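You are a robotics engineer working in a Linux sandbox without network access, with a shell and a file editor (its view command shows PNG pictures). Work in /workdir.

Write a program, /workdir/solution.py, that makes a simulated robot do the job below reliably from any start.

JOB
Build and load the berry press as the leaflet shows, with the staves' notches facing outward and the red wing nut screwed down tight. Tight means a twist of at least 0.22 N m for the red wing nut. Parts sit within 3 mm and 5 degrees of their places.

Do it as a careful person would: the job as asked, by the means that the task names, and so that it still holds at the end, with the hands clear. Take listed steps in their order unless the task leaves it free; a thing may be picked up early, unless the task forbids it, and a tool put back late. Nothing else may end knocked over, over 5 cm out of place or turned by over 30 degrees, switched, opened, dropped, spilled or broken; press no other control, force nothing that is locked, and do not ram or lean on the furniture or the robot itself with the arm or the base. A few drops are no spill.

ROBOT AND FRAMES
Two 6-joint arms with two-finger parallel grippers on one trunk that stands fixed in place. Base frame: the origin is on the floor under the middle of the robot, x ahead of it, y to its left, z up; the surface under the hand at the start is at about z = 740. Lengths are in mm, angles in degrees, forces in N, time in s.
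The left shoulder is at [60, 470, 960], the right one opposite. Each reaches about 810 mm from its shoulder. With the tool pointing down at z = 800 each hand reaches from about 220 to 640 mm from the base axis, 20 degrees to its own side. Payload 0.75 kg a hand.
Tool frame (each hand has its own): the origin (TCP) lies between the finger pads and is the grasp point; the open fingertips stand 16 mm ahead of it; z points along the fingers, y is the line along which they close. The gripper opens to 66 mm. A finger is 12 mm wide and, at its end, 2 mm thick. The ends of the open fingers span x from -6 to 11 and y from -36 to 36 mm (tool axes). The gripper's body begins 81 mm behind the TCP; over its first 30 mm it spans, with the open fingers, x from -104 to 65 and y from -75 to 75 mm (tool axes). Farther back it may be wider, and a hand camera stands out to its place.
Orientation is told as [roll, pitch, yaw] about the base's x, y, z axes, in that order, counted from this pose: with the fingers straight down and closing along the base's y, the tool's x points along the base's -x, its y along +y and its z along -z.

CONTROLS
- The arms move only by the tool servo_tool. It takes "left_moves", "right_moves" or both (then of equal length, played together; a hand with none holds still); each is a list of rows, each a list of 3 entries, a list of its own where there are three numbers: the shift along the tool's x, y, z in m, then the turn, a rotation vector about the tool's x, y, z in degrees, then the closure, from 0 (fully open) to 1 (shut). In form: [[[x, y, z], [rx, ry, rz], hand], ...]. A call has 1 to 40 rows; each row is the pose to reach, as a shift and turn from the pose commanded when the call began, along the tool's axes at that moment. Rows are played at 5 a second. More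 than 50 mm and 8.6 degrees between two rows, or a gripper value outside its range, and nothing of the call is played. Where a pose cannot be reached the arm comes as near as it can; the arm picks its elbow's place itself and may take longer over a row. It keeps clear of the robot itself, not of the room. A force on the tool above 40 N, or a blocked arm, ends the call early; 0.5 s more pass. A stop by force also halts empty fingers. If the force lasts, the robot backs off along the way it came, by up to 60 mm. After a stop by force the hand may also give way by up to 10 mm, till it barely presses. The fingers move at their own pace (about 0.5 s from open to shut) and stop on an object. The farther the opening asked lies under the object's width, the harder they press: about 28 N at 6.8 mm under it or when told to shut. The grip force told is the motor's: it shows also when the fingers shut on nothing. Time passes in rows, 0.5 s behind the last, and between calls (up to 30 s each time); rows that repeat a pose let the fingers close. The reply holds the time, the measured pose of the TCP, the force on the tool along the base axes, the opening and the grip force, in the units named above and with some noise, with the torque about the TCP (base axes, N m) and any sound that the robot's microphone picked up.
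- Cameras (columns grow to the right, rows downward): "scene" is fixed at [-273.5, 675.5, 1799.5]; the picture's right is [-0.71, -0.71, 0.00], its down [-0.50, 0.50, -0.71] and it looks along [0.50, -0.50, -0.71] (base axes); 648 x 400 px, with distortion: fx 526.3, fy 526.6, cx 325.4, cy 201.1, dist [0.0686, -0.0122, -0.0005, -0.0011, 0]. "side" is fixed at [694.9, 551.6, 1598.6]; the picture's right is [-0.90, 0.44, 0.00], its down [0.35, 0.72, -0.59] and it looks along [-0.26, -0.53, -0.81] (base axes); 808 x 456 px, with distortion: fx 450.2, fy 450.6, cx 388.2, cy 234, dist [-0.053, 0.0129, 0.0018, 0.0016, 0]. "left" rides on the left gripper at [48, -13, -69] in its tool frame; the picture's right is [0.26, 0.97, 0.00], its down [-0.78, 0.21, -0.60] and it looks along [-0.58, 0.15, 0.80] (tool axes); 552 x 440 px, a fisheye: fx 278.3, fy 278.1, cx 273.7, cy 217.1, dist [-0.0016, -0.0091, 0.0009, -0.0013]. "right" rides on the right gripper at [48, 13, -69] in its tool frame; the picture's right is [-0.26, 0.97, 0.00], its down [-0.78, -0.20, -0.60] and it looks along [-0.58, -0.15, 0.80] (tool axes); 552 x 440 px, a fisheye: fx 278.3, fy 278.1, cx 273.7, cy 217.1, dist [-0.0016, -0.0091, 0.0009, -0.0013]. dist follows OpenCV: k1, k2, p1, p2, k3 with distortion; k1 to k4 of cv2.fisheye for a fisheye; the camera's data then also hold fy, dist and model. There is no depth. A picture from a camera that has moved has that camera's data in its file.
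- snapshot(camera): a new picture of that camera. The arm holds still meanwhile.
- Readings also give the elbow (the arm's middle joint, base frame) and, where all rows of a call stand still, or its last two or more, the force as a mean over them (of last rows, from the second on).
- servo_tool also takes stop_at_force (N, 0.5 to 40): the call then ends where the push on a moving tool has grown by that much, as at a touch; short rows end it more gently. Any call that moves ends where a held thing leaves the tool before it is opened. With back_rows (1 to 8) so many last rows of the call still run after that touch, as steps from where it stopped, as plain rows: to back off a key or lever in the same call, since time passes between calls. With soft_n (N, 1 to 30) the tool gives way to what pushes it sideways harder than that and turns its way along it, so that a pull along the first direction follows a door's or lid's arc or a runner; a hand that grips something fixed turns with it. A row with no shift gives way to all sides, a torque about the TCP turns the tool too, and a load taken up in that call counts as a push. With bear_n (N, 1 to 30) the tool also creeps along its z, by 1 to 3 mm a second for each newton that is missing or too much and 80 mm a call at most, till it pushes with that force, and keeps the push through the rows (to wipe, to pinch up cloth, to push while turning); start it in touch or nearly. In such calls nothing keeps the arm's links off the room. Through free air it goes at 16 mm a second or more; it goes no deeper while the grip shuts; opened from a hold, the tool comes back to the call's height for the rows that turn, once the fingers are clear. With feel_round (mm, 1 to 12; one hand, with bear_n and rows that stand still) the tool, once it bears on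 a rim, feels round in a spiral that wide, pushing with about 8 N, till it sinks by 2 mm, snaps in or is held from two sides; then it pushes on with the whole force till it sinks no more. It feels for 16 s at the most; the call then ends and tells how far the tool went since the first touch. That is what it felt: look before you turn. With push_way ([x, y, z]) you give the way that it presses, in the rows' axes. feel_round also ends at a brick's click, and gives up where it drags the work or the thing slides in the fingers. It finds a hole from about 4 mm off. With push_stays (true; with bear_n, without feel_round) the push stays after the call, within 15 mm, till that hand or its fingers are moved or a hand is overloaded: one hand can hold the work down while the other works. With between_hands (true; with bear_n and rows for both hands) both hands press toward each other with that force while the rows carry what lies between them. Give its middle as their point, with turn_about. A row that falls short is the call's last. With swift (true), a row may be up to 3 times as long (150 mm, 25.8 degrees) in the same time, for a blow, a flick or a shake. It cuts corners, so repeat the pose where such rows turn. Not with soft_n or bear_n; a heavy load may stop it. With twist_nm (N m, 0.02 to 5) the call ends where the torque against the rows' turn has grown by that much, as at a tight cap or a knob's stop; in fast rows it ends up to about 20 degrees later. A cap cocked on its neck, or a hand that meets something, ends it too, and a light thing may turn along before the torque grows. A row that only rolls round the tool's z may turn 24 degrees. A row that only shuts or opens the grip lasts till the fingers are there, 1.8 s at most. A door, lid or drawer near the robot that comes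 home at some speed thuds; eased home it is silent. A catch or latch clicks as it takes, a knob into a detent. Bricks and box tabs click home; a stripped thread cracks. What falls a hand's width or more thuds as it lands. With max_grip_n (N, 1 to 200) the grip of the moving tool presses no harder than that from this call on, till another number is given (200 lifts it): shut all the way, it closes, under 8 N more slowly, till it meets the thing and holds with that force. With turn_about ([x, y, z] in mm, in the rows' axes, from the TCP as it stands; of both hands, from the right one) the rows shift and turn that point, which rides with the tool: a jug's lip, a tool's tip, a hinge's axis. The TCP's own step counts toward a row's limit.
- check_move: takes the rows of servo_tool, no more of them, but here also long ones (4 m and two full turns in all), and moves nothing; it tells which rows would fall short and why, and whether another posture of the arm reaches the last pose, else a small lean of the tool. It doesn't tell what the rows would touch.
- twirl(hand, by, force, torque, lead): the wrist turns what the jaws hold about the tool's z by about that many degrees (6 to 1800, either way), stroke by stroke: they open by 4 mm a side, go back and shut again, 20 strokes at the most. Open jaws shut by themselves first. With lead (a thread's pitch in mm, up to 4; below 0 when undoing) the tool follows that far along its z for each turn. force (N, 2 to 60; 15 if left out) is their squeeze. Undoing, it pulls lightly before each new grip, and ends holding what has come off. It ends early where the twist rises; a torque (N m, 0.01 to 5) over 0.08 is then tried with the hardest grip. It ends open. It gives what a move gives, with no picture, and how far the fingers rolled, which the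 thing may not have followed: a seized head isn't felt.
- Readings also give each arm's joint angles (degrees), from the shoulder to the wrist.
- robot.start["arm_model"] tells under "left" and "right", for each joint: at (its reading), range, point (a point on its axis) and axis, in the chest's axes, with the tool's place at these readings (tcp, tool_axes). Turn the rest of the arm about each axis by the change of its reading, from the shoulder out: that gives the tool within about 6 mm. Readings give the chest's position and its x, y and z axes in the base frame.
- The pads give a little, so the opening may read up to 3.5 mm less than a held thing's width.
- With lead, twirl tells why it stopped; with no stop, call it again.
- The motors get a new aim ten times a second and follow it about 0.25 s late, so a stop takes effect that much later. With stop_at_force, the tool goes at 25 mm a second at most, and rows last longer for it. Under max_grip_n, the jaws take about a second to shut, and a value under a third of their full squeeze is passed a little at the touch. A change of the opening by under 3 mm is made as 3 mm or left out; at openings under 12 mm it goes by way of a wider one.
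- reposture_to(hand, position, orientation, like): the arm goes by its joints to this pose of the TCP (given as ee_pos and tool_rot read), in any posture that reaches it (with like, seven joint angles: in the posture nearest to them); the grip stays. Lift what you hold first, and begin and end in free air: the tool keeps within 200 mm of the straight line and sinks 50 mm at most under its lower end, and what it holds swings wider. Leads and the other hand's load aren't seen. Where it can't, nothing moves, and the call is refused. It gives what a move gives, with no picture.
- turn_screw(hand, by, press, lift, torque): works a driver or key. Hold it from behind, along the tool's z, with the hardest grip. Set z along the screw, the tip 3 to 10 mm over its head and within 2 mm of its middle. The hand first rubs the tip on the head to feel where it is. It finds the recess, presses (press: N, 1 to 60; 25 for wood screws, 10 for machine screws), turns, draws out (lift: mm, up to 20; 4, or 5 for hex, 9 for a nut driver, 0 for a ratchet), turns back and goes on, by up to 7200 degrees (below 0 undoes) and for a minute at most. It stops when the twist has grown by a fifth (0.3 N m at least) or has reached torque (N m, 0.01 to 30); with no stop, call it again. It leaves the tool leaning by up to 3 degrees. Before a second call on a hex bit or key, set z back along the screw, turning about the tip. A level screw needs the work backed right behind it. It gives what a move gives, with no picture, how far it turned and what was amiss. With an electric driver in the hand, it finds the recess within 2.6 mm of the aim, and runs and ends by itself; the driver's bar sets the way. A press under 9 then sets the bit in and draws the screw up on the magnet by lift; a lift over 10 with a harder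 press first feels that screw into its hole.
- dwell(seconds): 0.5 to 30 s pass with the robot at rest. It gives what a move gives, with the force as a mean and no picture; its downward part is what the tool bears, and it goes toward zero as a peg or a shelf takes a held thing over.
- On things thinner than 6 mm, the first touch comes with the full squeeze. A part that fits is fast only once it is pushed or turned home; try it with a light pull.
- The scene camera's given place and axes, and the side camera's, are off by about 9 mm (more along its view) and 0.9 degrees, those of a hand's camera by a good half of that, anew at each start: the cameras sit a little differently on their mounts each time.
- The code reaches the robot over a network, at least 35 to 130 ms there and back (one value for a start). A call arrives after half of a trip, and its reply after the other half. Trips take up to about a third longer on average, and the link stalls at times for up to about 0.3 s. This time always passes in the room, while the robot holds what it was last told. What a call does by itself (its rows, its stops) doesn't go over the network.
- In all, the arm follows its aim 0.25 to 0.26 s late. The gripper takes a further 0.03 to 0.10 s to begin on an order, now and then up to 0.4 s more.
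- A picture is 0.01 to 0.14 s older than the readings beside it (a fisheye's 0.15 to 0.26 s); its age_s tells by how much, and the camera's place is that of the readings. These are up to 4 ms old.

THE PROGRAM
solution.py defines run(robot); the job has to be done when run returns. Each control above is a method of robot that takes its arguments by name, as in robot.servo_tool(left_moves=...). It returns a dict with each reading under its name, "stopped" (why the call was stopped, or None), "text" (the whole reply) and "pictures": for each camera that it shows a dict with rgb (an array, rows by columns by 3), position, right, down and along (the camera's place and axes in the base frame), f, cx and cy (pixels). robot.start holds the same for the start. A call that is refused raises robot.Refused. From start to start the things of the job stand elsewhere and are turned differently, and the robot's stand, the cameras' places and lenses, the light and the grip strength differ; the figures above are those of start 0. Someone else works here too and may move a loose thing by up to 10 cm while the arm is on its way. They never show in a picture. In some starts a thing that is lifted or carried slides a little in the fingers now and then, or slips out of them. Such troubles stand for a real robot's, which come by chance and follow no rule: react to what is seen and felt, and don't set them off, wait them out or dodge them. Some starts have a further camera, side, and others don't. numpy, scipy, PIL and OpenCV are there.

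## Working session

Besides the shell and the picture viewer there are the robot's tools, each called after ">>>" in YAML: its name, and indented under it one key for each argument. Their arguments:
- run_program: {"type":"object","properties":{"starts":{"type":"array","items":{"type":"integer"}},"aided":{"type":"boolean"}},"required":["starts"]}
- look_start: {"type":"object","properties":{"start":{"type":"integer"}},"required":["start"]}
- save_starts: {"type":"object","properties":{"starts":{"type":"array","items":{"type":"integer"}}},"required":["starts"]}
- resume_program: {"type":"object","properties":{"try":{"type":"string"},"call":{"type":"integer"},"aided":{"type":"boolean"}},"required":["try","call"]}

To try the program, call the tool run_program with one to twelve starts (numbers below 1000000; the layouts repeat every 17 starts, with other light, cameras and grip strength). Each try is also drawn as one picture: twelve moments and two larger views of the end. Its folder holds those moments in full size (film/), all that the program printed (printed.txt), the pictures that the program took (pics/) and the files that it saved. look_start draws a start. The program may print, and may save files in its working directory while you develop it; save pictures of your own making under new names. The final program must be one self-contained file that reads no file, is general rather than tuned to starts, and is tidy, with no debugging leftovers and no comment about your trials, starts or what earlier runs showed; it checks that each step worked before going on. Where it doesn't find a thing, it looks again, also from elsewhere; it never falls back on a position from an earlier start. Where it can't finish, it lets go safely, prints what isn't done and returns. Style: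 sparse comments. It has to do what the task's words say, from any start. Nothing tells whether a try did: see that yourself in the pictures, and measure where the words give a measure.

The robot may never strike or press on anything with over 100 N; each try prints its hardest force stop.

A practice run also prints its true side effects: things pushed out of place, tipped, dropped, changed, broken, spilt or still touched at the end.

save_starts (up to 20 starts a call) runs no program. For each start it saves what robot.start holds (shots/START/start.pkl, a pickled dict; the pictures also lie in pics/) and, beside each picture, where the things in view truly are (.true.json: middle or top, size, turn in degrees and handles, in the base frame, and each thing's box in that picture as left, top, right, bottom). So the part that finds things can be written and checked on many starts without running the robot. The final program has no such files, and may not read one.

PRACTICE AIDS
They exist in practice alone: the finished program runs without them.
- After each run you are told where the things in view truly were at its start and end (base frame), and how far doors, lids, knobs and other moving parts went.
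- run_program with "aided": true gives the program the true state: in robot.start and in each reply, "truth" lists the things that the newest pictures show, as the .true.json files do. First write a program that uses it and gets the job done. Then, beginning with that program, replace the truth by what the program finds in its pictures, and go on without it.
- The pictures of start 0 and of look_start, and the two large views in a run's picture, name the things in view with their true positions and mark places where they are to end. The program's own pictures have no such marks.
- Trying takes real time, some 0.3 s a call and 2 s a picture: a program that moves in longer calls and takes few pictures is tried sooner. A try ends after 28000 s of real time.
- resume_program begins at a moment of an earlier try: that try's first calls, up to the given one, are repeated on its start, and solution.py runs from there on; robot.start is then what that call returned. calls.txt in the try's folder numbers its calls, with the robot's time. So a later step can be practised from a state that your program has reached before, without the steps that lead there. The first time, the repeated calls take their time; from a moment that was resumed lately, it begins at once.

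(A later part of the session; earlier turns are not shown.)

View /workdir/tmp/a.png

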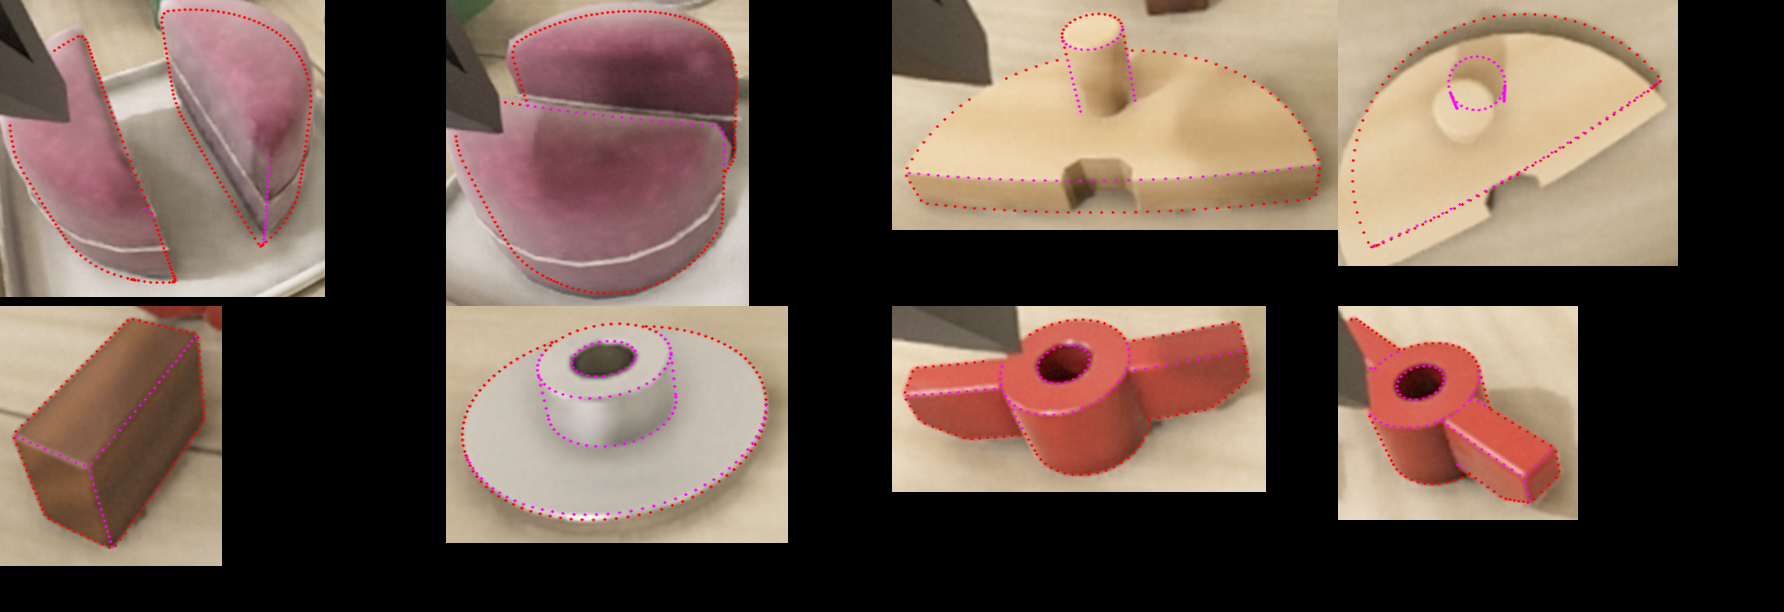

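```bash
cd /workdir && ls -la . src dev && wc -l src/* dev/*.py
```

```text
.:
total 56
drwxr-xr-x  9 agent agent  4096 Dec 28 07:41 .
drwxr-xr-x 22 root  root   4096 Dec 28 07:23 ..
drwxr-xr-x  2 agent agent  4096 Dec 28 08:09 dev
drwxr-xr-x  2 agent agent  4096 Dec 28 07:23 pics
drwxr-xr-x 22 agent agent  4096 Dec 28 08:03 runs
drwxr-xr-x 19 agent agent  4096 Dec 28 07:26 shots
-rw-r--r--  1 agent agent 12695 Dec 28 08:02 solution.py
drwxr-xr-x  2 agent agent  4096 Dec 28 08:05 src
drwxr-xr-x  3 agent agent  4096 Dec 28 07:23 start0
drwxr-xr-x  2 agent agent  4096 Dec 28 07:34 tmp

dev:
total 220
drwxr-xr-x 2 agent agent  4096 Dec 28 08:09 .
drwxr-xr-x 9 agent agent  4096 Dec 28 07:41 ..
-rw-r--r-- 1 agent agent  1117 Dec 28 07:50 an1.py
-rw-r--r-- 1 agent agent   363 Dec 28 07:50 an2.py
-rw-r--r-- 1 agent agent  4798 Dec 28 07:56 base.pkl
-rw-r--r-- 1 agent agent  2075 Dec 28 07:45 base1.py
-rw-r--r-- 1 agent agent  2686 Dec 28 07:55 base2.py
-rw-r--r-- 1 agent agent 96379 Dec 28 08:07 cal1.pkl
-rw-r--r-- 1 agent agent   937 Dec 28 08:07 cal1.py
-rw-r--r-- 1 agent agent  1274 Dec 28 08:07 cal2.py
-rw-r--r-- 1 agent agent  4217 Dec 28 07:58 calrun.py
-rw-r--r-- 1 agent agent  1326 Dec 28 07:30 cam.py
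-rw-r--r-- 1 agent agent   482 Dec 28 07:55 crops.py
-rw-r--r-- 1 agent agent  1988 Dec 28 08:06 data.py
-rw-r--r-- 1 agent agent   670 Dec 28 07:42 f1.py
-rw-r--r-- 1 agent agent  1816 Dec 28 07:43 f2.py
-rw-r--r-- 1 agent agent  1537 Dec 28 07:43 f3.py
-rw-r--r-- 1 agent agent  1421 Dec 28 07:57 lay.py
-rw-r--r-- 1 agent agent  2861 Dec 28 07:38 lib0.py
-rw-r--r-- 1 agent agent   384 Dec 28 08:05 m1.py
-rw-r--r-- 1 agent agent   498 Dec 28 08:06 m2.py
-rw-r--r-- 1 agent agent  1408 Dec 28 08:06 m3.py
-rw-r--r-- 1 agent agent   763 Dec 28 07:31 mont.py
-rw-r--r-- 1 agent agent  3376 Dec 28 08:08 parts1.py
-rw-r--r-- 1 agent agent   497 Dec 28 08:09 parts2.py
-rw-r--r-- 1 agent agent   656 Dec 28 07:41 pick1.py
-rw-r--r-- 1 agent agent   747 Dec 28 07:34 rect.py
-rw-r--r-- 1 agent agent  3781 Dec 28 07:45 shapefit.py
-rw-r--r-- 1 agent agent   468 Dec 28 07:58 t1.py
-rw-r--r-- 1 agent agent  1433 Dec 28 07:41 tools.py

src:
total 40
drwxr-xr-x 2 agent agent 4096 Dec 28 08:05 .
drwxr-xr-x 9 agent agent 4096 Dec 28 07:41 ..
-rw-r--r-- 1 agent agent 7770 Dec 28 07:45 10_geom.py
-rw-r--r-- 1 agent agent  944 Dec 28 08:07 20_shapes.py
-rw-r--r-- 1 agent agent 1544 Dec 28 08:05 22_base.py
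-rw-r--r-- 1 agent agent 2040 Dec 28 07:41 30_view.py
-rw-r--r-- 1 agent agent  723 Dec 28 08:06 32_colours.py
-rw-r--r-- 1 agent agent 7279 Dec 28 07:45 35_fit.py
  203 src/10_geom.py
   20 src/20_shapes.py
   25 src/22_base.py
   48 src/30_view.py
   18 src/32_colours.py
  149 src/35_fit.py
   21 dev/an1.py
    8 dev/an2.py
   26 dev/base1.py
   30 dev/base2.py
   17 dev/cal1.py
   23 dev/cal2.py
   65 dev/calrun.py
   25 dev/cam.py
   10 dev/crops.py
   31 dev/data.py
   12 dev/f1.py
   22 dev/f2.py
   25 dev/f3.py
   23 dev/lay.py
   43 dev/lib0.py
    7 dev/m1.py
    7 dev/m2.py
   25 dev/m3.py
   15 dev/mont.py
   48 dev/parts1.py
    8 dev/parts2.py
   14 dev/pick1.py
   13 dev/rect.py
   61 dev/shapefit.py
    8 dev/t1.py
   23 dev/tools.py
 1073 total
```

```bash
cd /workdir && cat src/10_geom.py src/20_shapes.py src/22_base.py
```

```text
import numpy as np
import cv2
from scipy.spatial import ConvexHull
from scipy.spatial.transform import Rotation

TABLE = 740.0
EX, EY, EZ = np.eye(3)


# ---------------------------------------------------------------- geometry

def unit(v):
    v = np.asarray(v, float)
    return v / (np.linalg.norm(v, axis=-1, keepdims=True) + 1e-12)


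def norm(v):
    return float(np.linalg.norm(v))


def wrap(a, period=360.0):
    return (a + period / 2) % period - period / 2


def heading(v):
    return float(np.degrees(np.arctan2(v[1], v[0])))


def polar(angle, r=1.0, z=0.0):
    return np.array([r * np.cos(np.radians(angle)), r * np.sin(np.radians(angle)), z])


def pose(x=0.0, y=0.0, z=0.0, yaw=0.0):
    T = turn(EZ * yaw)
    T[:3, 3] = x, y, z
    return T


def turn(rotvec):
    T = np.eye(4)
    T[:3, :3] = Rotation.from_rotvec(rotvec, degrees=True).as_matrix()
    return T


def motion(d):
    """Pose from a shift (mm) and a rotation vector (degrees)."""
    T = turn(d[3:])
    T[:3, 3] = d[:3]
    return T


def offset(T):
    return np.r_[T[:3, 3], Rotation.from_matrix(T[:3, :3]).as_rotvec(degrees=True)]


def inv(T):
    M = np.eye(4)
    M[:3, :3] = T[:3, :3].T
    M[:3, 3] = -T[:3, :3].T @ T[:3, 3]
    return M


def apply(T, P):
    return np.asarray(P, float) @ T[:3, :3].T + T[:3, 3]


def shifted(T, d):
    M = T.copy()
    M[:3, 3] += d
    return M


def yaw_of(T):
    return heading(T[:3, 0])


def lean_of(T):
    return float(np.degrees(np.arccos(np.clip(T[2, 2], -1, 1))))


def gap(A, B):
    """Distance and angle between two poses."""
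    d = offset(inv(A) @ B)
    return norm(d[:3]), norm(d[3:])


# ---------------------------------------------------------------- shapes

class Shape:
    """Convex pieces and turned profiles, with points along their edges."""

    def __init__(self, colour=None):
        self.colour, self.cover = colour, self
        self.edges = np.zeros((0, 14))
        self.hulls, self.cones, self.corners = [], [], []

    def add_edges(self, P, T, Na, Nb, crease, weight):
        n = len(P)
        cols = [np.broadcast_to(c, (n, 3)) for c in (P, T, Na, Nb)]
        self.edges = np.vstack([self.edges, np.c_[(*cols, np.full(n, crease), np.full(n, weight))]])

    def hull(self, points, step=4.0, weight=1.0, sharp=20.0, keep=None):
        points = np.asarray(points, float)
        h = ConvexHull(points)
        self.hulls.append(h.equations[np.unique(h.equations.round(4), axis=0, return_index=True)[1]])
        self.corners.append(points[h.vertices])
        for i, tri in enumerate(h.simplices if weight else []):
            for k, j in enumerate(h.neighbors[i]):
                na, nb = h.equations[i, :3], h.equations[j, :3]
                if j < i or na @ nb > 0.9999:
                    continue
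                a, b = points[np.delete(tri, k)]
                n = int(norm(b - a) / step + 0.7)
                if n and (keep is None or keep(a, b)):
                    P = a + np.outer((np.arange(n) + 0.5) / n, b - a)
                    self.add_edges(P, unit(b - a), na, nb, na @ nb < np.cos(np.radians(sharp)), weight)
        return self

    def box(self, x, y, z, at=np.eye(4), **options):
        return self.hull(apply(at, [(a, b, c) for a in x for b in y for c in z]), **options)

    def prism(self, section, x, at=np.eye(4), **options):
        """A section in y and z, drawn out along x."""
        return self.hull(apply(at, [(a, b, c) for a in x for b, c in section]), **options)

    def lathe(self, profile, centre=(0.0, 0.0), step=4.0, weight=1.0, sharp=20.0, hide=()):
        """A closed profile of (r, z), counterclockwise, turned about an upright axis."""
        prof = np.asarray(profile, float)
        side = unit(np.roll(prof, -1, 0) - prof)
        normals = np.c_[side[:, 1], -side[:, 0]]
        for i, (r, z) in enumerate(prof):
            nxt = prof[(i + 1) % len(prof)]
            if max(r, nxt[0]) > 0:
                self.cones.append([*centre, r, z, *nxt, *normals[i], step, weight])
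            if r > 0:
                n = int(2 * np.pi * r / step) + 6
                a = (np.arange(n) + 0.37 * i) * 2 * np.pi / n
                out = np.c_[np.cos(a), np.sin(a), 0 * a]
                P = out * r + [*centre, z]
                na, nb = (out * m[0] + EZ * m[1] for m in (normals[i - 1], normals[i]))
                self.corners.append(P[::max(1, n // 16)])
                if weight and i not in hide:
                    crease = normals[i - 1] @ normals[i] < np.cos(np.radians(sharp))
                    self.add_edges(P, np.cross(EZ, out), na, nb, crease, weight)
        return self

    def outline(self, eye):
        """Edge points that face the eye: place, direction, outward normal (0 at creases), weight."""
        E = self.edges
        to_eye = unit(eye - E[:, :3])
        fa, fb = (E[:, 6:9] * to_eye).sum(1), (E[:, 9:12] * to_eye).sum(1)
        rim = fa * fb < 0
        ok = rim | ((E[:, 12] > 0) & (np.minimum(fa, fb) > 0))
        rows = [np.c_[E[:, :6], unit(E[:, 6:9] + E[:, 9:12]) * rim[:, None], E[:, 13]][ok]]
        for cx, cy, r0, z0, r1, z1, a, b, step, weight in self.cones:
            e = eye - [cx, cy, 0]
            c = (r0 - b * (e[2] - z0) / a) / np.hypot(e[0], e[1] + 1e-9) if a > 0.3 and weight else 2
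            n = int(np.hypot(r1 - r0, z1 - z0) / step + 0.5)
            for s in (-1, 1) if abs(c) < 1 and n else ():
                out = polar(heading(e) + s * np.degrees(np.arccos(c)))
                p0, p1 = out * r0 + [cx, cy, z0], out * r1 + [cx, cy, z1]
                P = p0 + np.outer((np.arange(n) + 0.5) / n, p1 - p0)
                rows.append(np.c_[P, np.tile(np.r_[unit(p1 - p0), out * a + EZ * b, weight], (n, 1))])
        return np.vstack(rows)

    def hides(self, eye, P, slack=0.5):
        """Which of the points lie behind this shape as seen from the eye."""
        hidden = np.zeros(len(P), bool)
        D = P - eye
        length = np.linalg.norm(D, axis=1)
        D = D / length[:, None]
        mid, size = self.ball()
        along = D @ (mid - eye)
        near = np.flatnonzero((norm(mid - eye) ** 2 - along ** 2 < size ** 2) & (length > along - size))
        D, end, hit = D[near], length[near] - slack, hidden[near]
        with np.errstate(divide='ignore', invalid='ignore'):
            for planes in self.hulls if len(near) else ():
                rate = D @ planes[:, :3].T
                t = -(planes[:, :3] @ eye + planes[:, 3] + 0.05) / rate
                enter, leave = np.where(rate < 0, t, 0).max(1), np.where(rate >= 0, t, 1e9).min(1)
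                hit |= enter < np.minimum(leave, end)
            for cx, cy, r0, z0, r1, z1, a, b, _, _ in self.cones if len(near) else ():
                e = eye - [cx, cy, 0]
                if abs(a) < 1e-6:
                    roots = [(z0 - e[2]) / D[:, 2]]
                else:
                    k, m = r0 - b * (e[2] - z0) / a, -b * D[:, 2] / a
                    A, B = (D[:, :2] ** 2).sum(1) - m * m, D[:, :2] @ e[:2] - k * m
                    root = np.sqrt(B * B - A * (e[:2] @ e[:2] - k * k) - 1e-3)
                    roots = [(-B - root) / A, (-B + root) / A]
                for t in roots:
                    X = e + D * t[:, None]
                    s = (np.hypot(X[:, 0], X[:, 1]) - r0) / (r1 - r0) if abs(a) < 1e-6 else (X[:, 2] - z0) / (z1 - z0)
                    hit |= (t > 0) & (t < end - slack) & (s >= 0) & (s <= 1)
        hidden[near] = hit
        return hidden

    def ball(self):
        if not hasattr(self, 'points'):
            self.points = np.vstack(self.corners)
            self.middle = (self.points.min(0) + self.points.max(0)) / 2
            self.size = np.linalg.norm(self.points - self.middle, axis=1).max() + 2
        return self.middle, self.size


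def finger_shape(side):
    def points(rows):
        return [(x, side * y, z) for x, y, z in rows]
    blade = [(8.8, 0, 16), (-0.9, 0, 16), (8.8, 2.1, 16), (-0.9, 2.1, 16),
             (20.2, 5.7, -42), (20.2, 27.8, -42), (-25.8, 6.9, -54), (-25.8, 26, -54)]
    shape = Shape('dark').hull(points(blade), step=1.5, sharp=120, keep=lambda a, b: max(a[2], b[2]) > 0)
    swollen = [(x + np.sign(x - 4), y + (1 if i % 2 * (i > 3) or i in (2, 3) else -1), z + 1) for i, (x, y, z) in enumerate(blade)]
    shape.cover = Shape().hull(points(swollen), weight=0)
    knuckle = [(21, -41), (26, -46), (28, -54), (25, -61), (20, -80), (-26, -80), (-27, -52)]
    shape.cover.hull(points([(x, y, z) for x, z in knuckle for y in (4.5, 29)]), weight=0)
    return shape


FINGERS = {side: finger_shape(side) for side in (-1, 1)}


def fingers(width, **options):
    return [Body(FINGERS[side], pose(y=side * width / 2), **options) for side in (-1, 1)]


def base_shape():
    s = Shape('green').lathe([(0, 39.7), (91.6, 39.7), (93.5, 46), (97, 62), (91.5, 62), (91.5, FLOOR), (0, FLOOR)], hide=(5,), sharp=40)
    top, slant = 67.3, np.tan(np.radians(18))
    for k in range(10):
        at = pose(yaw=18 + 36 * k)
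        wall = [(77.3, FLOOR), (77.3, top), (72.1, top), (70.2, 64.6), (70.2, FLOOR)]
        s.hull(apply(at, [(r, side * r * slant, z) for side in (-1, 1) for r, z in wall]), sharp=35,
               keep=lambda a, b: min(a[2], b[2]) > 60 and norm(a - b) > 20)
        lip = [(50.6, FLOOR), (50.6, top), (54.2, top), (55.2, 65.5), (55.2, FLOOR)]
        s.hull(apply(at, [(r, y, z) for y in (-10, 10) for r, z in lip]), sharp=35, keep=lambda a, b: max(a[2], b[2]) > 60)
        wedge = [(59, 3.2, FLOOR), (59, 3.2, 64), (59.6, 2.2, top), (73.4, 7.9, FLOOR), (73.4, 7.9, 64), (73.4, 6.7, top)]
        s.hull(apply(pose(yaw=36 * k), [(r, side * y, z) for side in (-1, 1) for r, y, z in wedge]), sharp=35,
               keep=lambda a, b: min(a[2], b[2]) > 66)
    s.prism([(-9.1, FLOOR), (9.1, FLOOR), (6.4, 57.4), (-6.4, 57.4)], (-46, 46))
    leg = [(105.7, 10, 2.5), (88, 10, 2.5), (76.6, 12.8, 39.7), (50, 12.8, 39.7)]
    for a in (90, 210, 330):
        s.hull(apply(pose(yaw=a), [(r, side * y, z) for side in (-1, 1) for r, y, z in leg]), keep=lambda a, b: min(a[2], b[2]) < 30)
    return s


FLOOR, SPINDLE_TOP = 50.0, 216.0
BASE = base_shape()
SPINDLE = Shape('steel').lathe([(0, 57), (6.9, 57), (6.9, SPINDLE_TOP - 4), (3.9, SPINDLE_TOP), (0, SPINDLE_TOP)], hide=(1,))
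```

```bash
cd /workdir && cat src/30_view.py src/32_colours.py src/35_fit.py
```

```text
# ---------------------------------------------------------------- pictures

class Lens:
    def __init__(self, pic):
        self.f = np.array([pic['f'], pic.get('fy', pic['f'])])
        self.c = np.array([pic['cx'], pic['cy']])
        self.k = np.asarray(pic.get('dist', np.zeros(5)), float)
        self.fisheye = pic.get('model') == 'fisheye'
        self.size = np.array(pic['rgb'].shape[1::-1])

    def project(self, Q):
        k = self.k
        r = np.hypot(Q[..., 0], Q[..., 1]) + 1e-9
        if self.fisheye:
            a = np.minimum(np.arctan2(r, Q[..., 2]), 1.5)
            m = a * (1 + a ** 2 * (k[0] + a ** 2 * (k[1] + a ** 2 * (k[2] + a ** 2 * k[3]))))
        else:
            a = np.minimum(r / np.maximum(Q[..., 2], 1e-3), 1.5)
            m = a * (1 + a ** 2 * (k[0] + a ** 2 * k[1]))
        return Q[..., :2] * (m / r)[..., None] * self.f + self.c

    def rays(self, uv):
        K = np.array([[self.f[0], 0, self.c[0]], [0, self.f[1], self.c[1]], [0, 0, 1]])
        undistort = cv2.fisheye.undistortPoints if self.fisheye else cv2.undistortPoints
        xy = undistort(np.asarray(uv, float).reshape(-1, 1, 2), K, self.k).reshape(-1, 2)
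        return unit(np.c_[xy, np.ones(len(xy))])

    def inside(self, uv, margin=3):
        ok = (uv > margin).all(-1) & (uv < self.size - 1 - margin).all(-1)
        return ok & (np.linalg.norm((uv - self.c) / self.f, axis=-1) < 1.0) if self.fisheye else ok


def camera_pose(pic):
    T = np.eye(4)
    T[:3, :3] = Rotation.from_matrix(np.array([pic['right'], pic['down'], pic['along']]).T).as_matrix()
    T[:3, 3] = pic['position']
    return T


def sample(image, uv):
    uv = np.asarray(uv, np.float32)
    flat = uv.reshape(-1, 2)
    rows = -(-len(flat) // 1024)
    grid = np.resize(flat, (max(rows, 1), 1024, 2)) if len(flat) else np.zeros((1, 1024, 2), np.float32)
    out = cv2.remap(image, grid, None, cv2.INTER_LINEAR, borderMode=cv2.BORDER_REPLICATE)
    return out.reshape(-1, *image.shape[2:])[:len(flat)].reshape(*uv.shape[:-1], *image.shape[2:])


def above(x, level, soft):
    return np.clip((x - level) / (2 * soft) + 0.5, 0, 1)


# Tones are logarithms, counted from the table's colour.
COLOURS = {
    'green': lambda light, red, blue: above(-red, 0.22, 0.08),
    'dark': lambda light, red, blue: above(-light, 0.5, 0.25),
    'steel': lambda light, red, blue: 0.5 + 0 * light,
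    'oak': lambda light, red, blue: above(red, 0.2, 0.08),
    'walnut': lambda light, red, blue: above(red, 0.2, 0.08),
    'red': lambda light, red, blue: above(red, 0.5, 0.2),
    'berry': lambda light, red, blue: above(red + blue, 0.4, 0.1),
    'beech': lambda light, red, blue: above(red - blue, 0.12, 0.06),
    'grey': lambda light, red, blue: above(blue - red, 0.12, 0.06),
}


class View:
    """A picture, with its camera's mount on the tool and the tool's estimated pose."""

    def __init__(self, pic, tool, mount, white=np.zeros(3), own=()):
        self.lens, self.rgb = Lens(pic), pic['rgb']
        self.tool, self.mount, self.own = tool, mount, list(own)
        logs = np.log(cv2.GaussianBlur(pic['rgb'].astype(np.float32), (0, 0), 0.6) + 10) - np.float32(white)
        r, g, b = np.moveaxis(logs, 2, 0)
        self.tones = np.dstack([(r + g + b) / 3, r - g, b - g])
        self.masks = {}

    @property
    def camera(self):
        return self.tool @ self.mount

    def project(self, P):
        return self.lens.project(apply(inv(self.camera), P))

    def on_level(self, uv, z):
        D = self.lens.rays(uv) @ self.camera[:3, :3].T
        eye = self.camera[:3, 3]
        return eye + D * ((z - eye[2]) / np.minimum(D[:, 2], -1e-3))[:, None]

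    def mask(self, colour):
        if colour not in self.masks:
            self.masks[colour] = COLOURS[colour](*np.moveaxis(self.tones, 2, 0)).astype(np.float32)
        return self.masks[colour]


class Body:
    """Shapes whose common pose a fit may change by about sigma, along and about the axes of a pivot."""

    def __init__(self, parts, T, sigma=0.0, held=False, pivot=None, seen=1.0):
        self.parts = [(parts, np.eye(4))] if isinstance(parts, Shape) else parts
        self.held, self.seen, self.prior = held, seen, T
        self.pivot = pivot if pivot is not None else np.eye(4) if held else pose(*T[:3, 3], yaw_of(T))
        self.sigma = np.maximum(np.broadcast_to(sigma, 6), 1e-3)
        self.d = np.zeros(6)
        self.score, self.count, self.spread = 0.0, 0, self.sigma

    @property
    def T(self):
        return self.pivot @ motion(self.d) @ inv(self.pivot) @ self.prior

    def placed(self, view):
        return view.tool @ self.T if self.held else self.T


def solids(view, bodies):
    return [(shape, body.placed(view) @ at, body.seen) for body in bodies + view.own for shape, at in body.parts]


def covered(eye, P, things):
    hidden = np.zeros(len(P), bool)
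    for shape, T, seen in things:
        M = inv(T)
        hidden[~hidden] = (shape if seen else shape.cover).hides(apply(M, eye), apply(M, P[~hidden]))
    return hidden


class Trace:
    """The edge points of one shape that a view shows, and the steps in the picture near them."""

    def __init__(self, view, shape, T, things):
        eye = view.camera[:3, 3]
        E = shape.outline(apply(inv(T), eye))
        E[:, :9] = np.c_[apply(T, E[:, :3]), E[:, 3:6] @ T[:3, :3].T, E[:, 6:9] @ T[:3, :3].T]
        E = E[view.lens.inside(view.project(E[:, :3]))]
        E = E[~covered(eye, E[:, :3], things)]
        self.colour, self.P, self.uv = shape.colour, E[:, :3], view.project(E[:, :3])
        along = view.project(self.P + 0.1 * E[:, 3:6]) - self.uv
        self.normal = unit(along) @ [[0, 1], [-1, 0]]
        self.normal[((view.project(self.P + 0.1 * E[:, 6:9]) - self.uv) * self.normal).sum(1) < 0] *= -1
        self.weight = E[:, 9] * np.minimum(1, np.linalg.norm(along, axis=1) / 0.07)
        self.rim = np.abs(E[:, 6:9]).sum(1) > 0
        if self.rim.any():
            beyond = eye + 1500 * view.lens.rays((self.uv + 2.5 * self.normal)[self.rim]) @ view.camera[:3, :3].T
            self.rim[self.rim] = ~covered(eye, beyond, [t for t in things if t[0].colour == shape.colour])

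    def search(self, view, reach):
        s = np.arange(-reach - 4, reach + 5.0)
        line = self.uv[:, None] + s[:, None] * self.normal[:, None]
        side = (self.normal @ [[0, 1], [-1, 0]])[:, None] * 1.2
        tones = sum(sample(view.tones, line + k * side) for k in (-1, 0, 1)) / 3
        step = np.linalg.norm((tones[:, 2:] - tones[:, :-2]) * [1.0, 1.5, 1.5], axis=2)
        a, b, c = step[:, 2:-4], step[:, 3:-3], step[:, 4:-2]
        self.place = s[4:-4] + np.clip(0.5 * (a - c) / np.minimum(a - 2 * b + c, -1e-6), -0.5, 0.5)
        self.strength = np.where((b >= a) & (b > c) & (b > 0.025), b ** 2 / (b ** 2 + 0.07 ** 2), 0)
        m = sample(view.mask(self.colour), line)
        inner, outer = (m[:, 1:-7] + m[:, 2:-6]) / 2, (m[:, 6:-2] + m[:, 7:-1]) / 2
        self.strength *= np.where(self.rim[:, None], (0.02 + inner) * (1 - 0.9 * outer), 0.4 * (0.05 + inner * outer))
        self.strength *= view.lens.inside(line[:, 4:-4], 2)

    def pull(self, view, X, width):
        """How far off the nearby steps lie, how well they match, and how that changes with each point."""
        now = view.project(X)
        miss = self.place - ((now - self.uv) * self.normal).sum(1)[:, None]
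        like = self.strength * np.exp(-0.5 * (miss / width) ** 2)
        total = like.sum(1)
        grad = np.stack([((view.project(X + 0.1 * e) - now) * self.normal).sum(1) for e in np.eye(3)], 1) / 0.1
        return (like * miss).sum(1) / (total + 1e-9), total, grad


def fit(view, bodies, tool_sigma=0.0, reach=10, finest=0.8):
    """Moves the bodies and the view's tool pose till the bodies' edges lie on the picture's."""
    hand = Body([], view.tool, tool_sigma, pivot=pose(*view.tool[:3, 3]))
    watched = [b for b in bodies if b.seen]
    free = [hand] + [b for b in watched if b.sigma.max() > 0.01]
    stiffness = np.concatenate([b.sigma ** -2.0 for b in free])
    width = reach / 2
    while True:
        things, traces = solids(view, bodies), []
        for b in watched:
            for shape, at in b.parts:
                trace = Trace(view, shape, b.placed(view) @ at, things)
                trace.search(view, int(2.5 * width) + 1)
                traces.append((b, trace, apply(inv(b.placed(view)), trace.P)))
        for w in np.maximum(width * np.array([1, 1, 0.8, 0.65, 0.55]), finest):
            H, g = np.diag(stiffness), -stiffness * np.concatenate([b.d for b in free])
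            for b in watched:
                b.count = b.matched = 1e-9
            for b, trace, P in traces:
                X = apply(b.placed(view), P)
                miss, total, grad = trace.pull(view, X, w)
                weight = trace.weight * np.where(trace.rim, 1, min(1, (1.5 / w) ** 2))
                trust = weight * total / (total + 0.08)
                b.count, b.matched = b.count + weight.sum(), b.matched + trust.sum()
                trust *= b.seen * np.minimum(1, 0.25 + total) / (4 * min(w, 2.5) ** 2)
                J = np.zeros((len(X), len(g)))
                for i, f in enumerate(free):
                    if f is b or (f is hand and not b.held):
                        G = view.tool @ f.pivot if f.held else f.pivot
                        arm = np.radians(np.cross(X - apply(G, f.d[:3]), grad))
                        J[:, 6 * i:6 * i + 6] = np.c_[grad @ G[:3, :3], arm @ G[:3, :3]] * (1 if f is b else -1)
                H += J.T @ (J * trust[:, None])
                g += J.T @ (trust * miss)
            for b, step in zip(free, np.linalg.solve(H, g).reshape(-1, 6)):
                b.d = b.d + step
            view.tool = hand.T
        if width <= finest:
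            break
        width = max(width * 0.5, finest)
    for b in watched:
        b.score = b.matched / (b.count + 1)
    for b, spread in zip(free, np.sqrt(np.diag(np.linalg.inv(H))).reshape(-1, 6)):
        b.spread = spread
    view.spread = hand.spread
```

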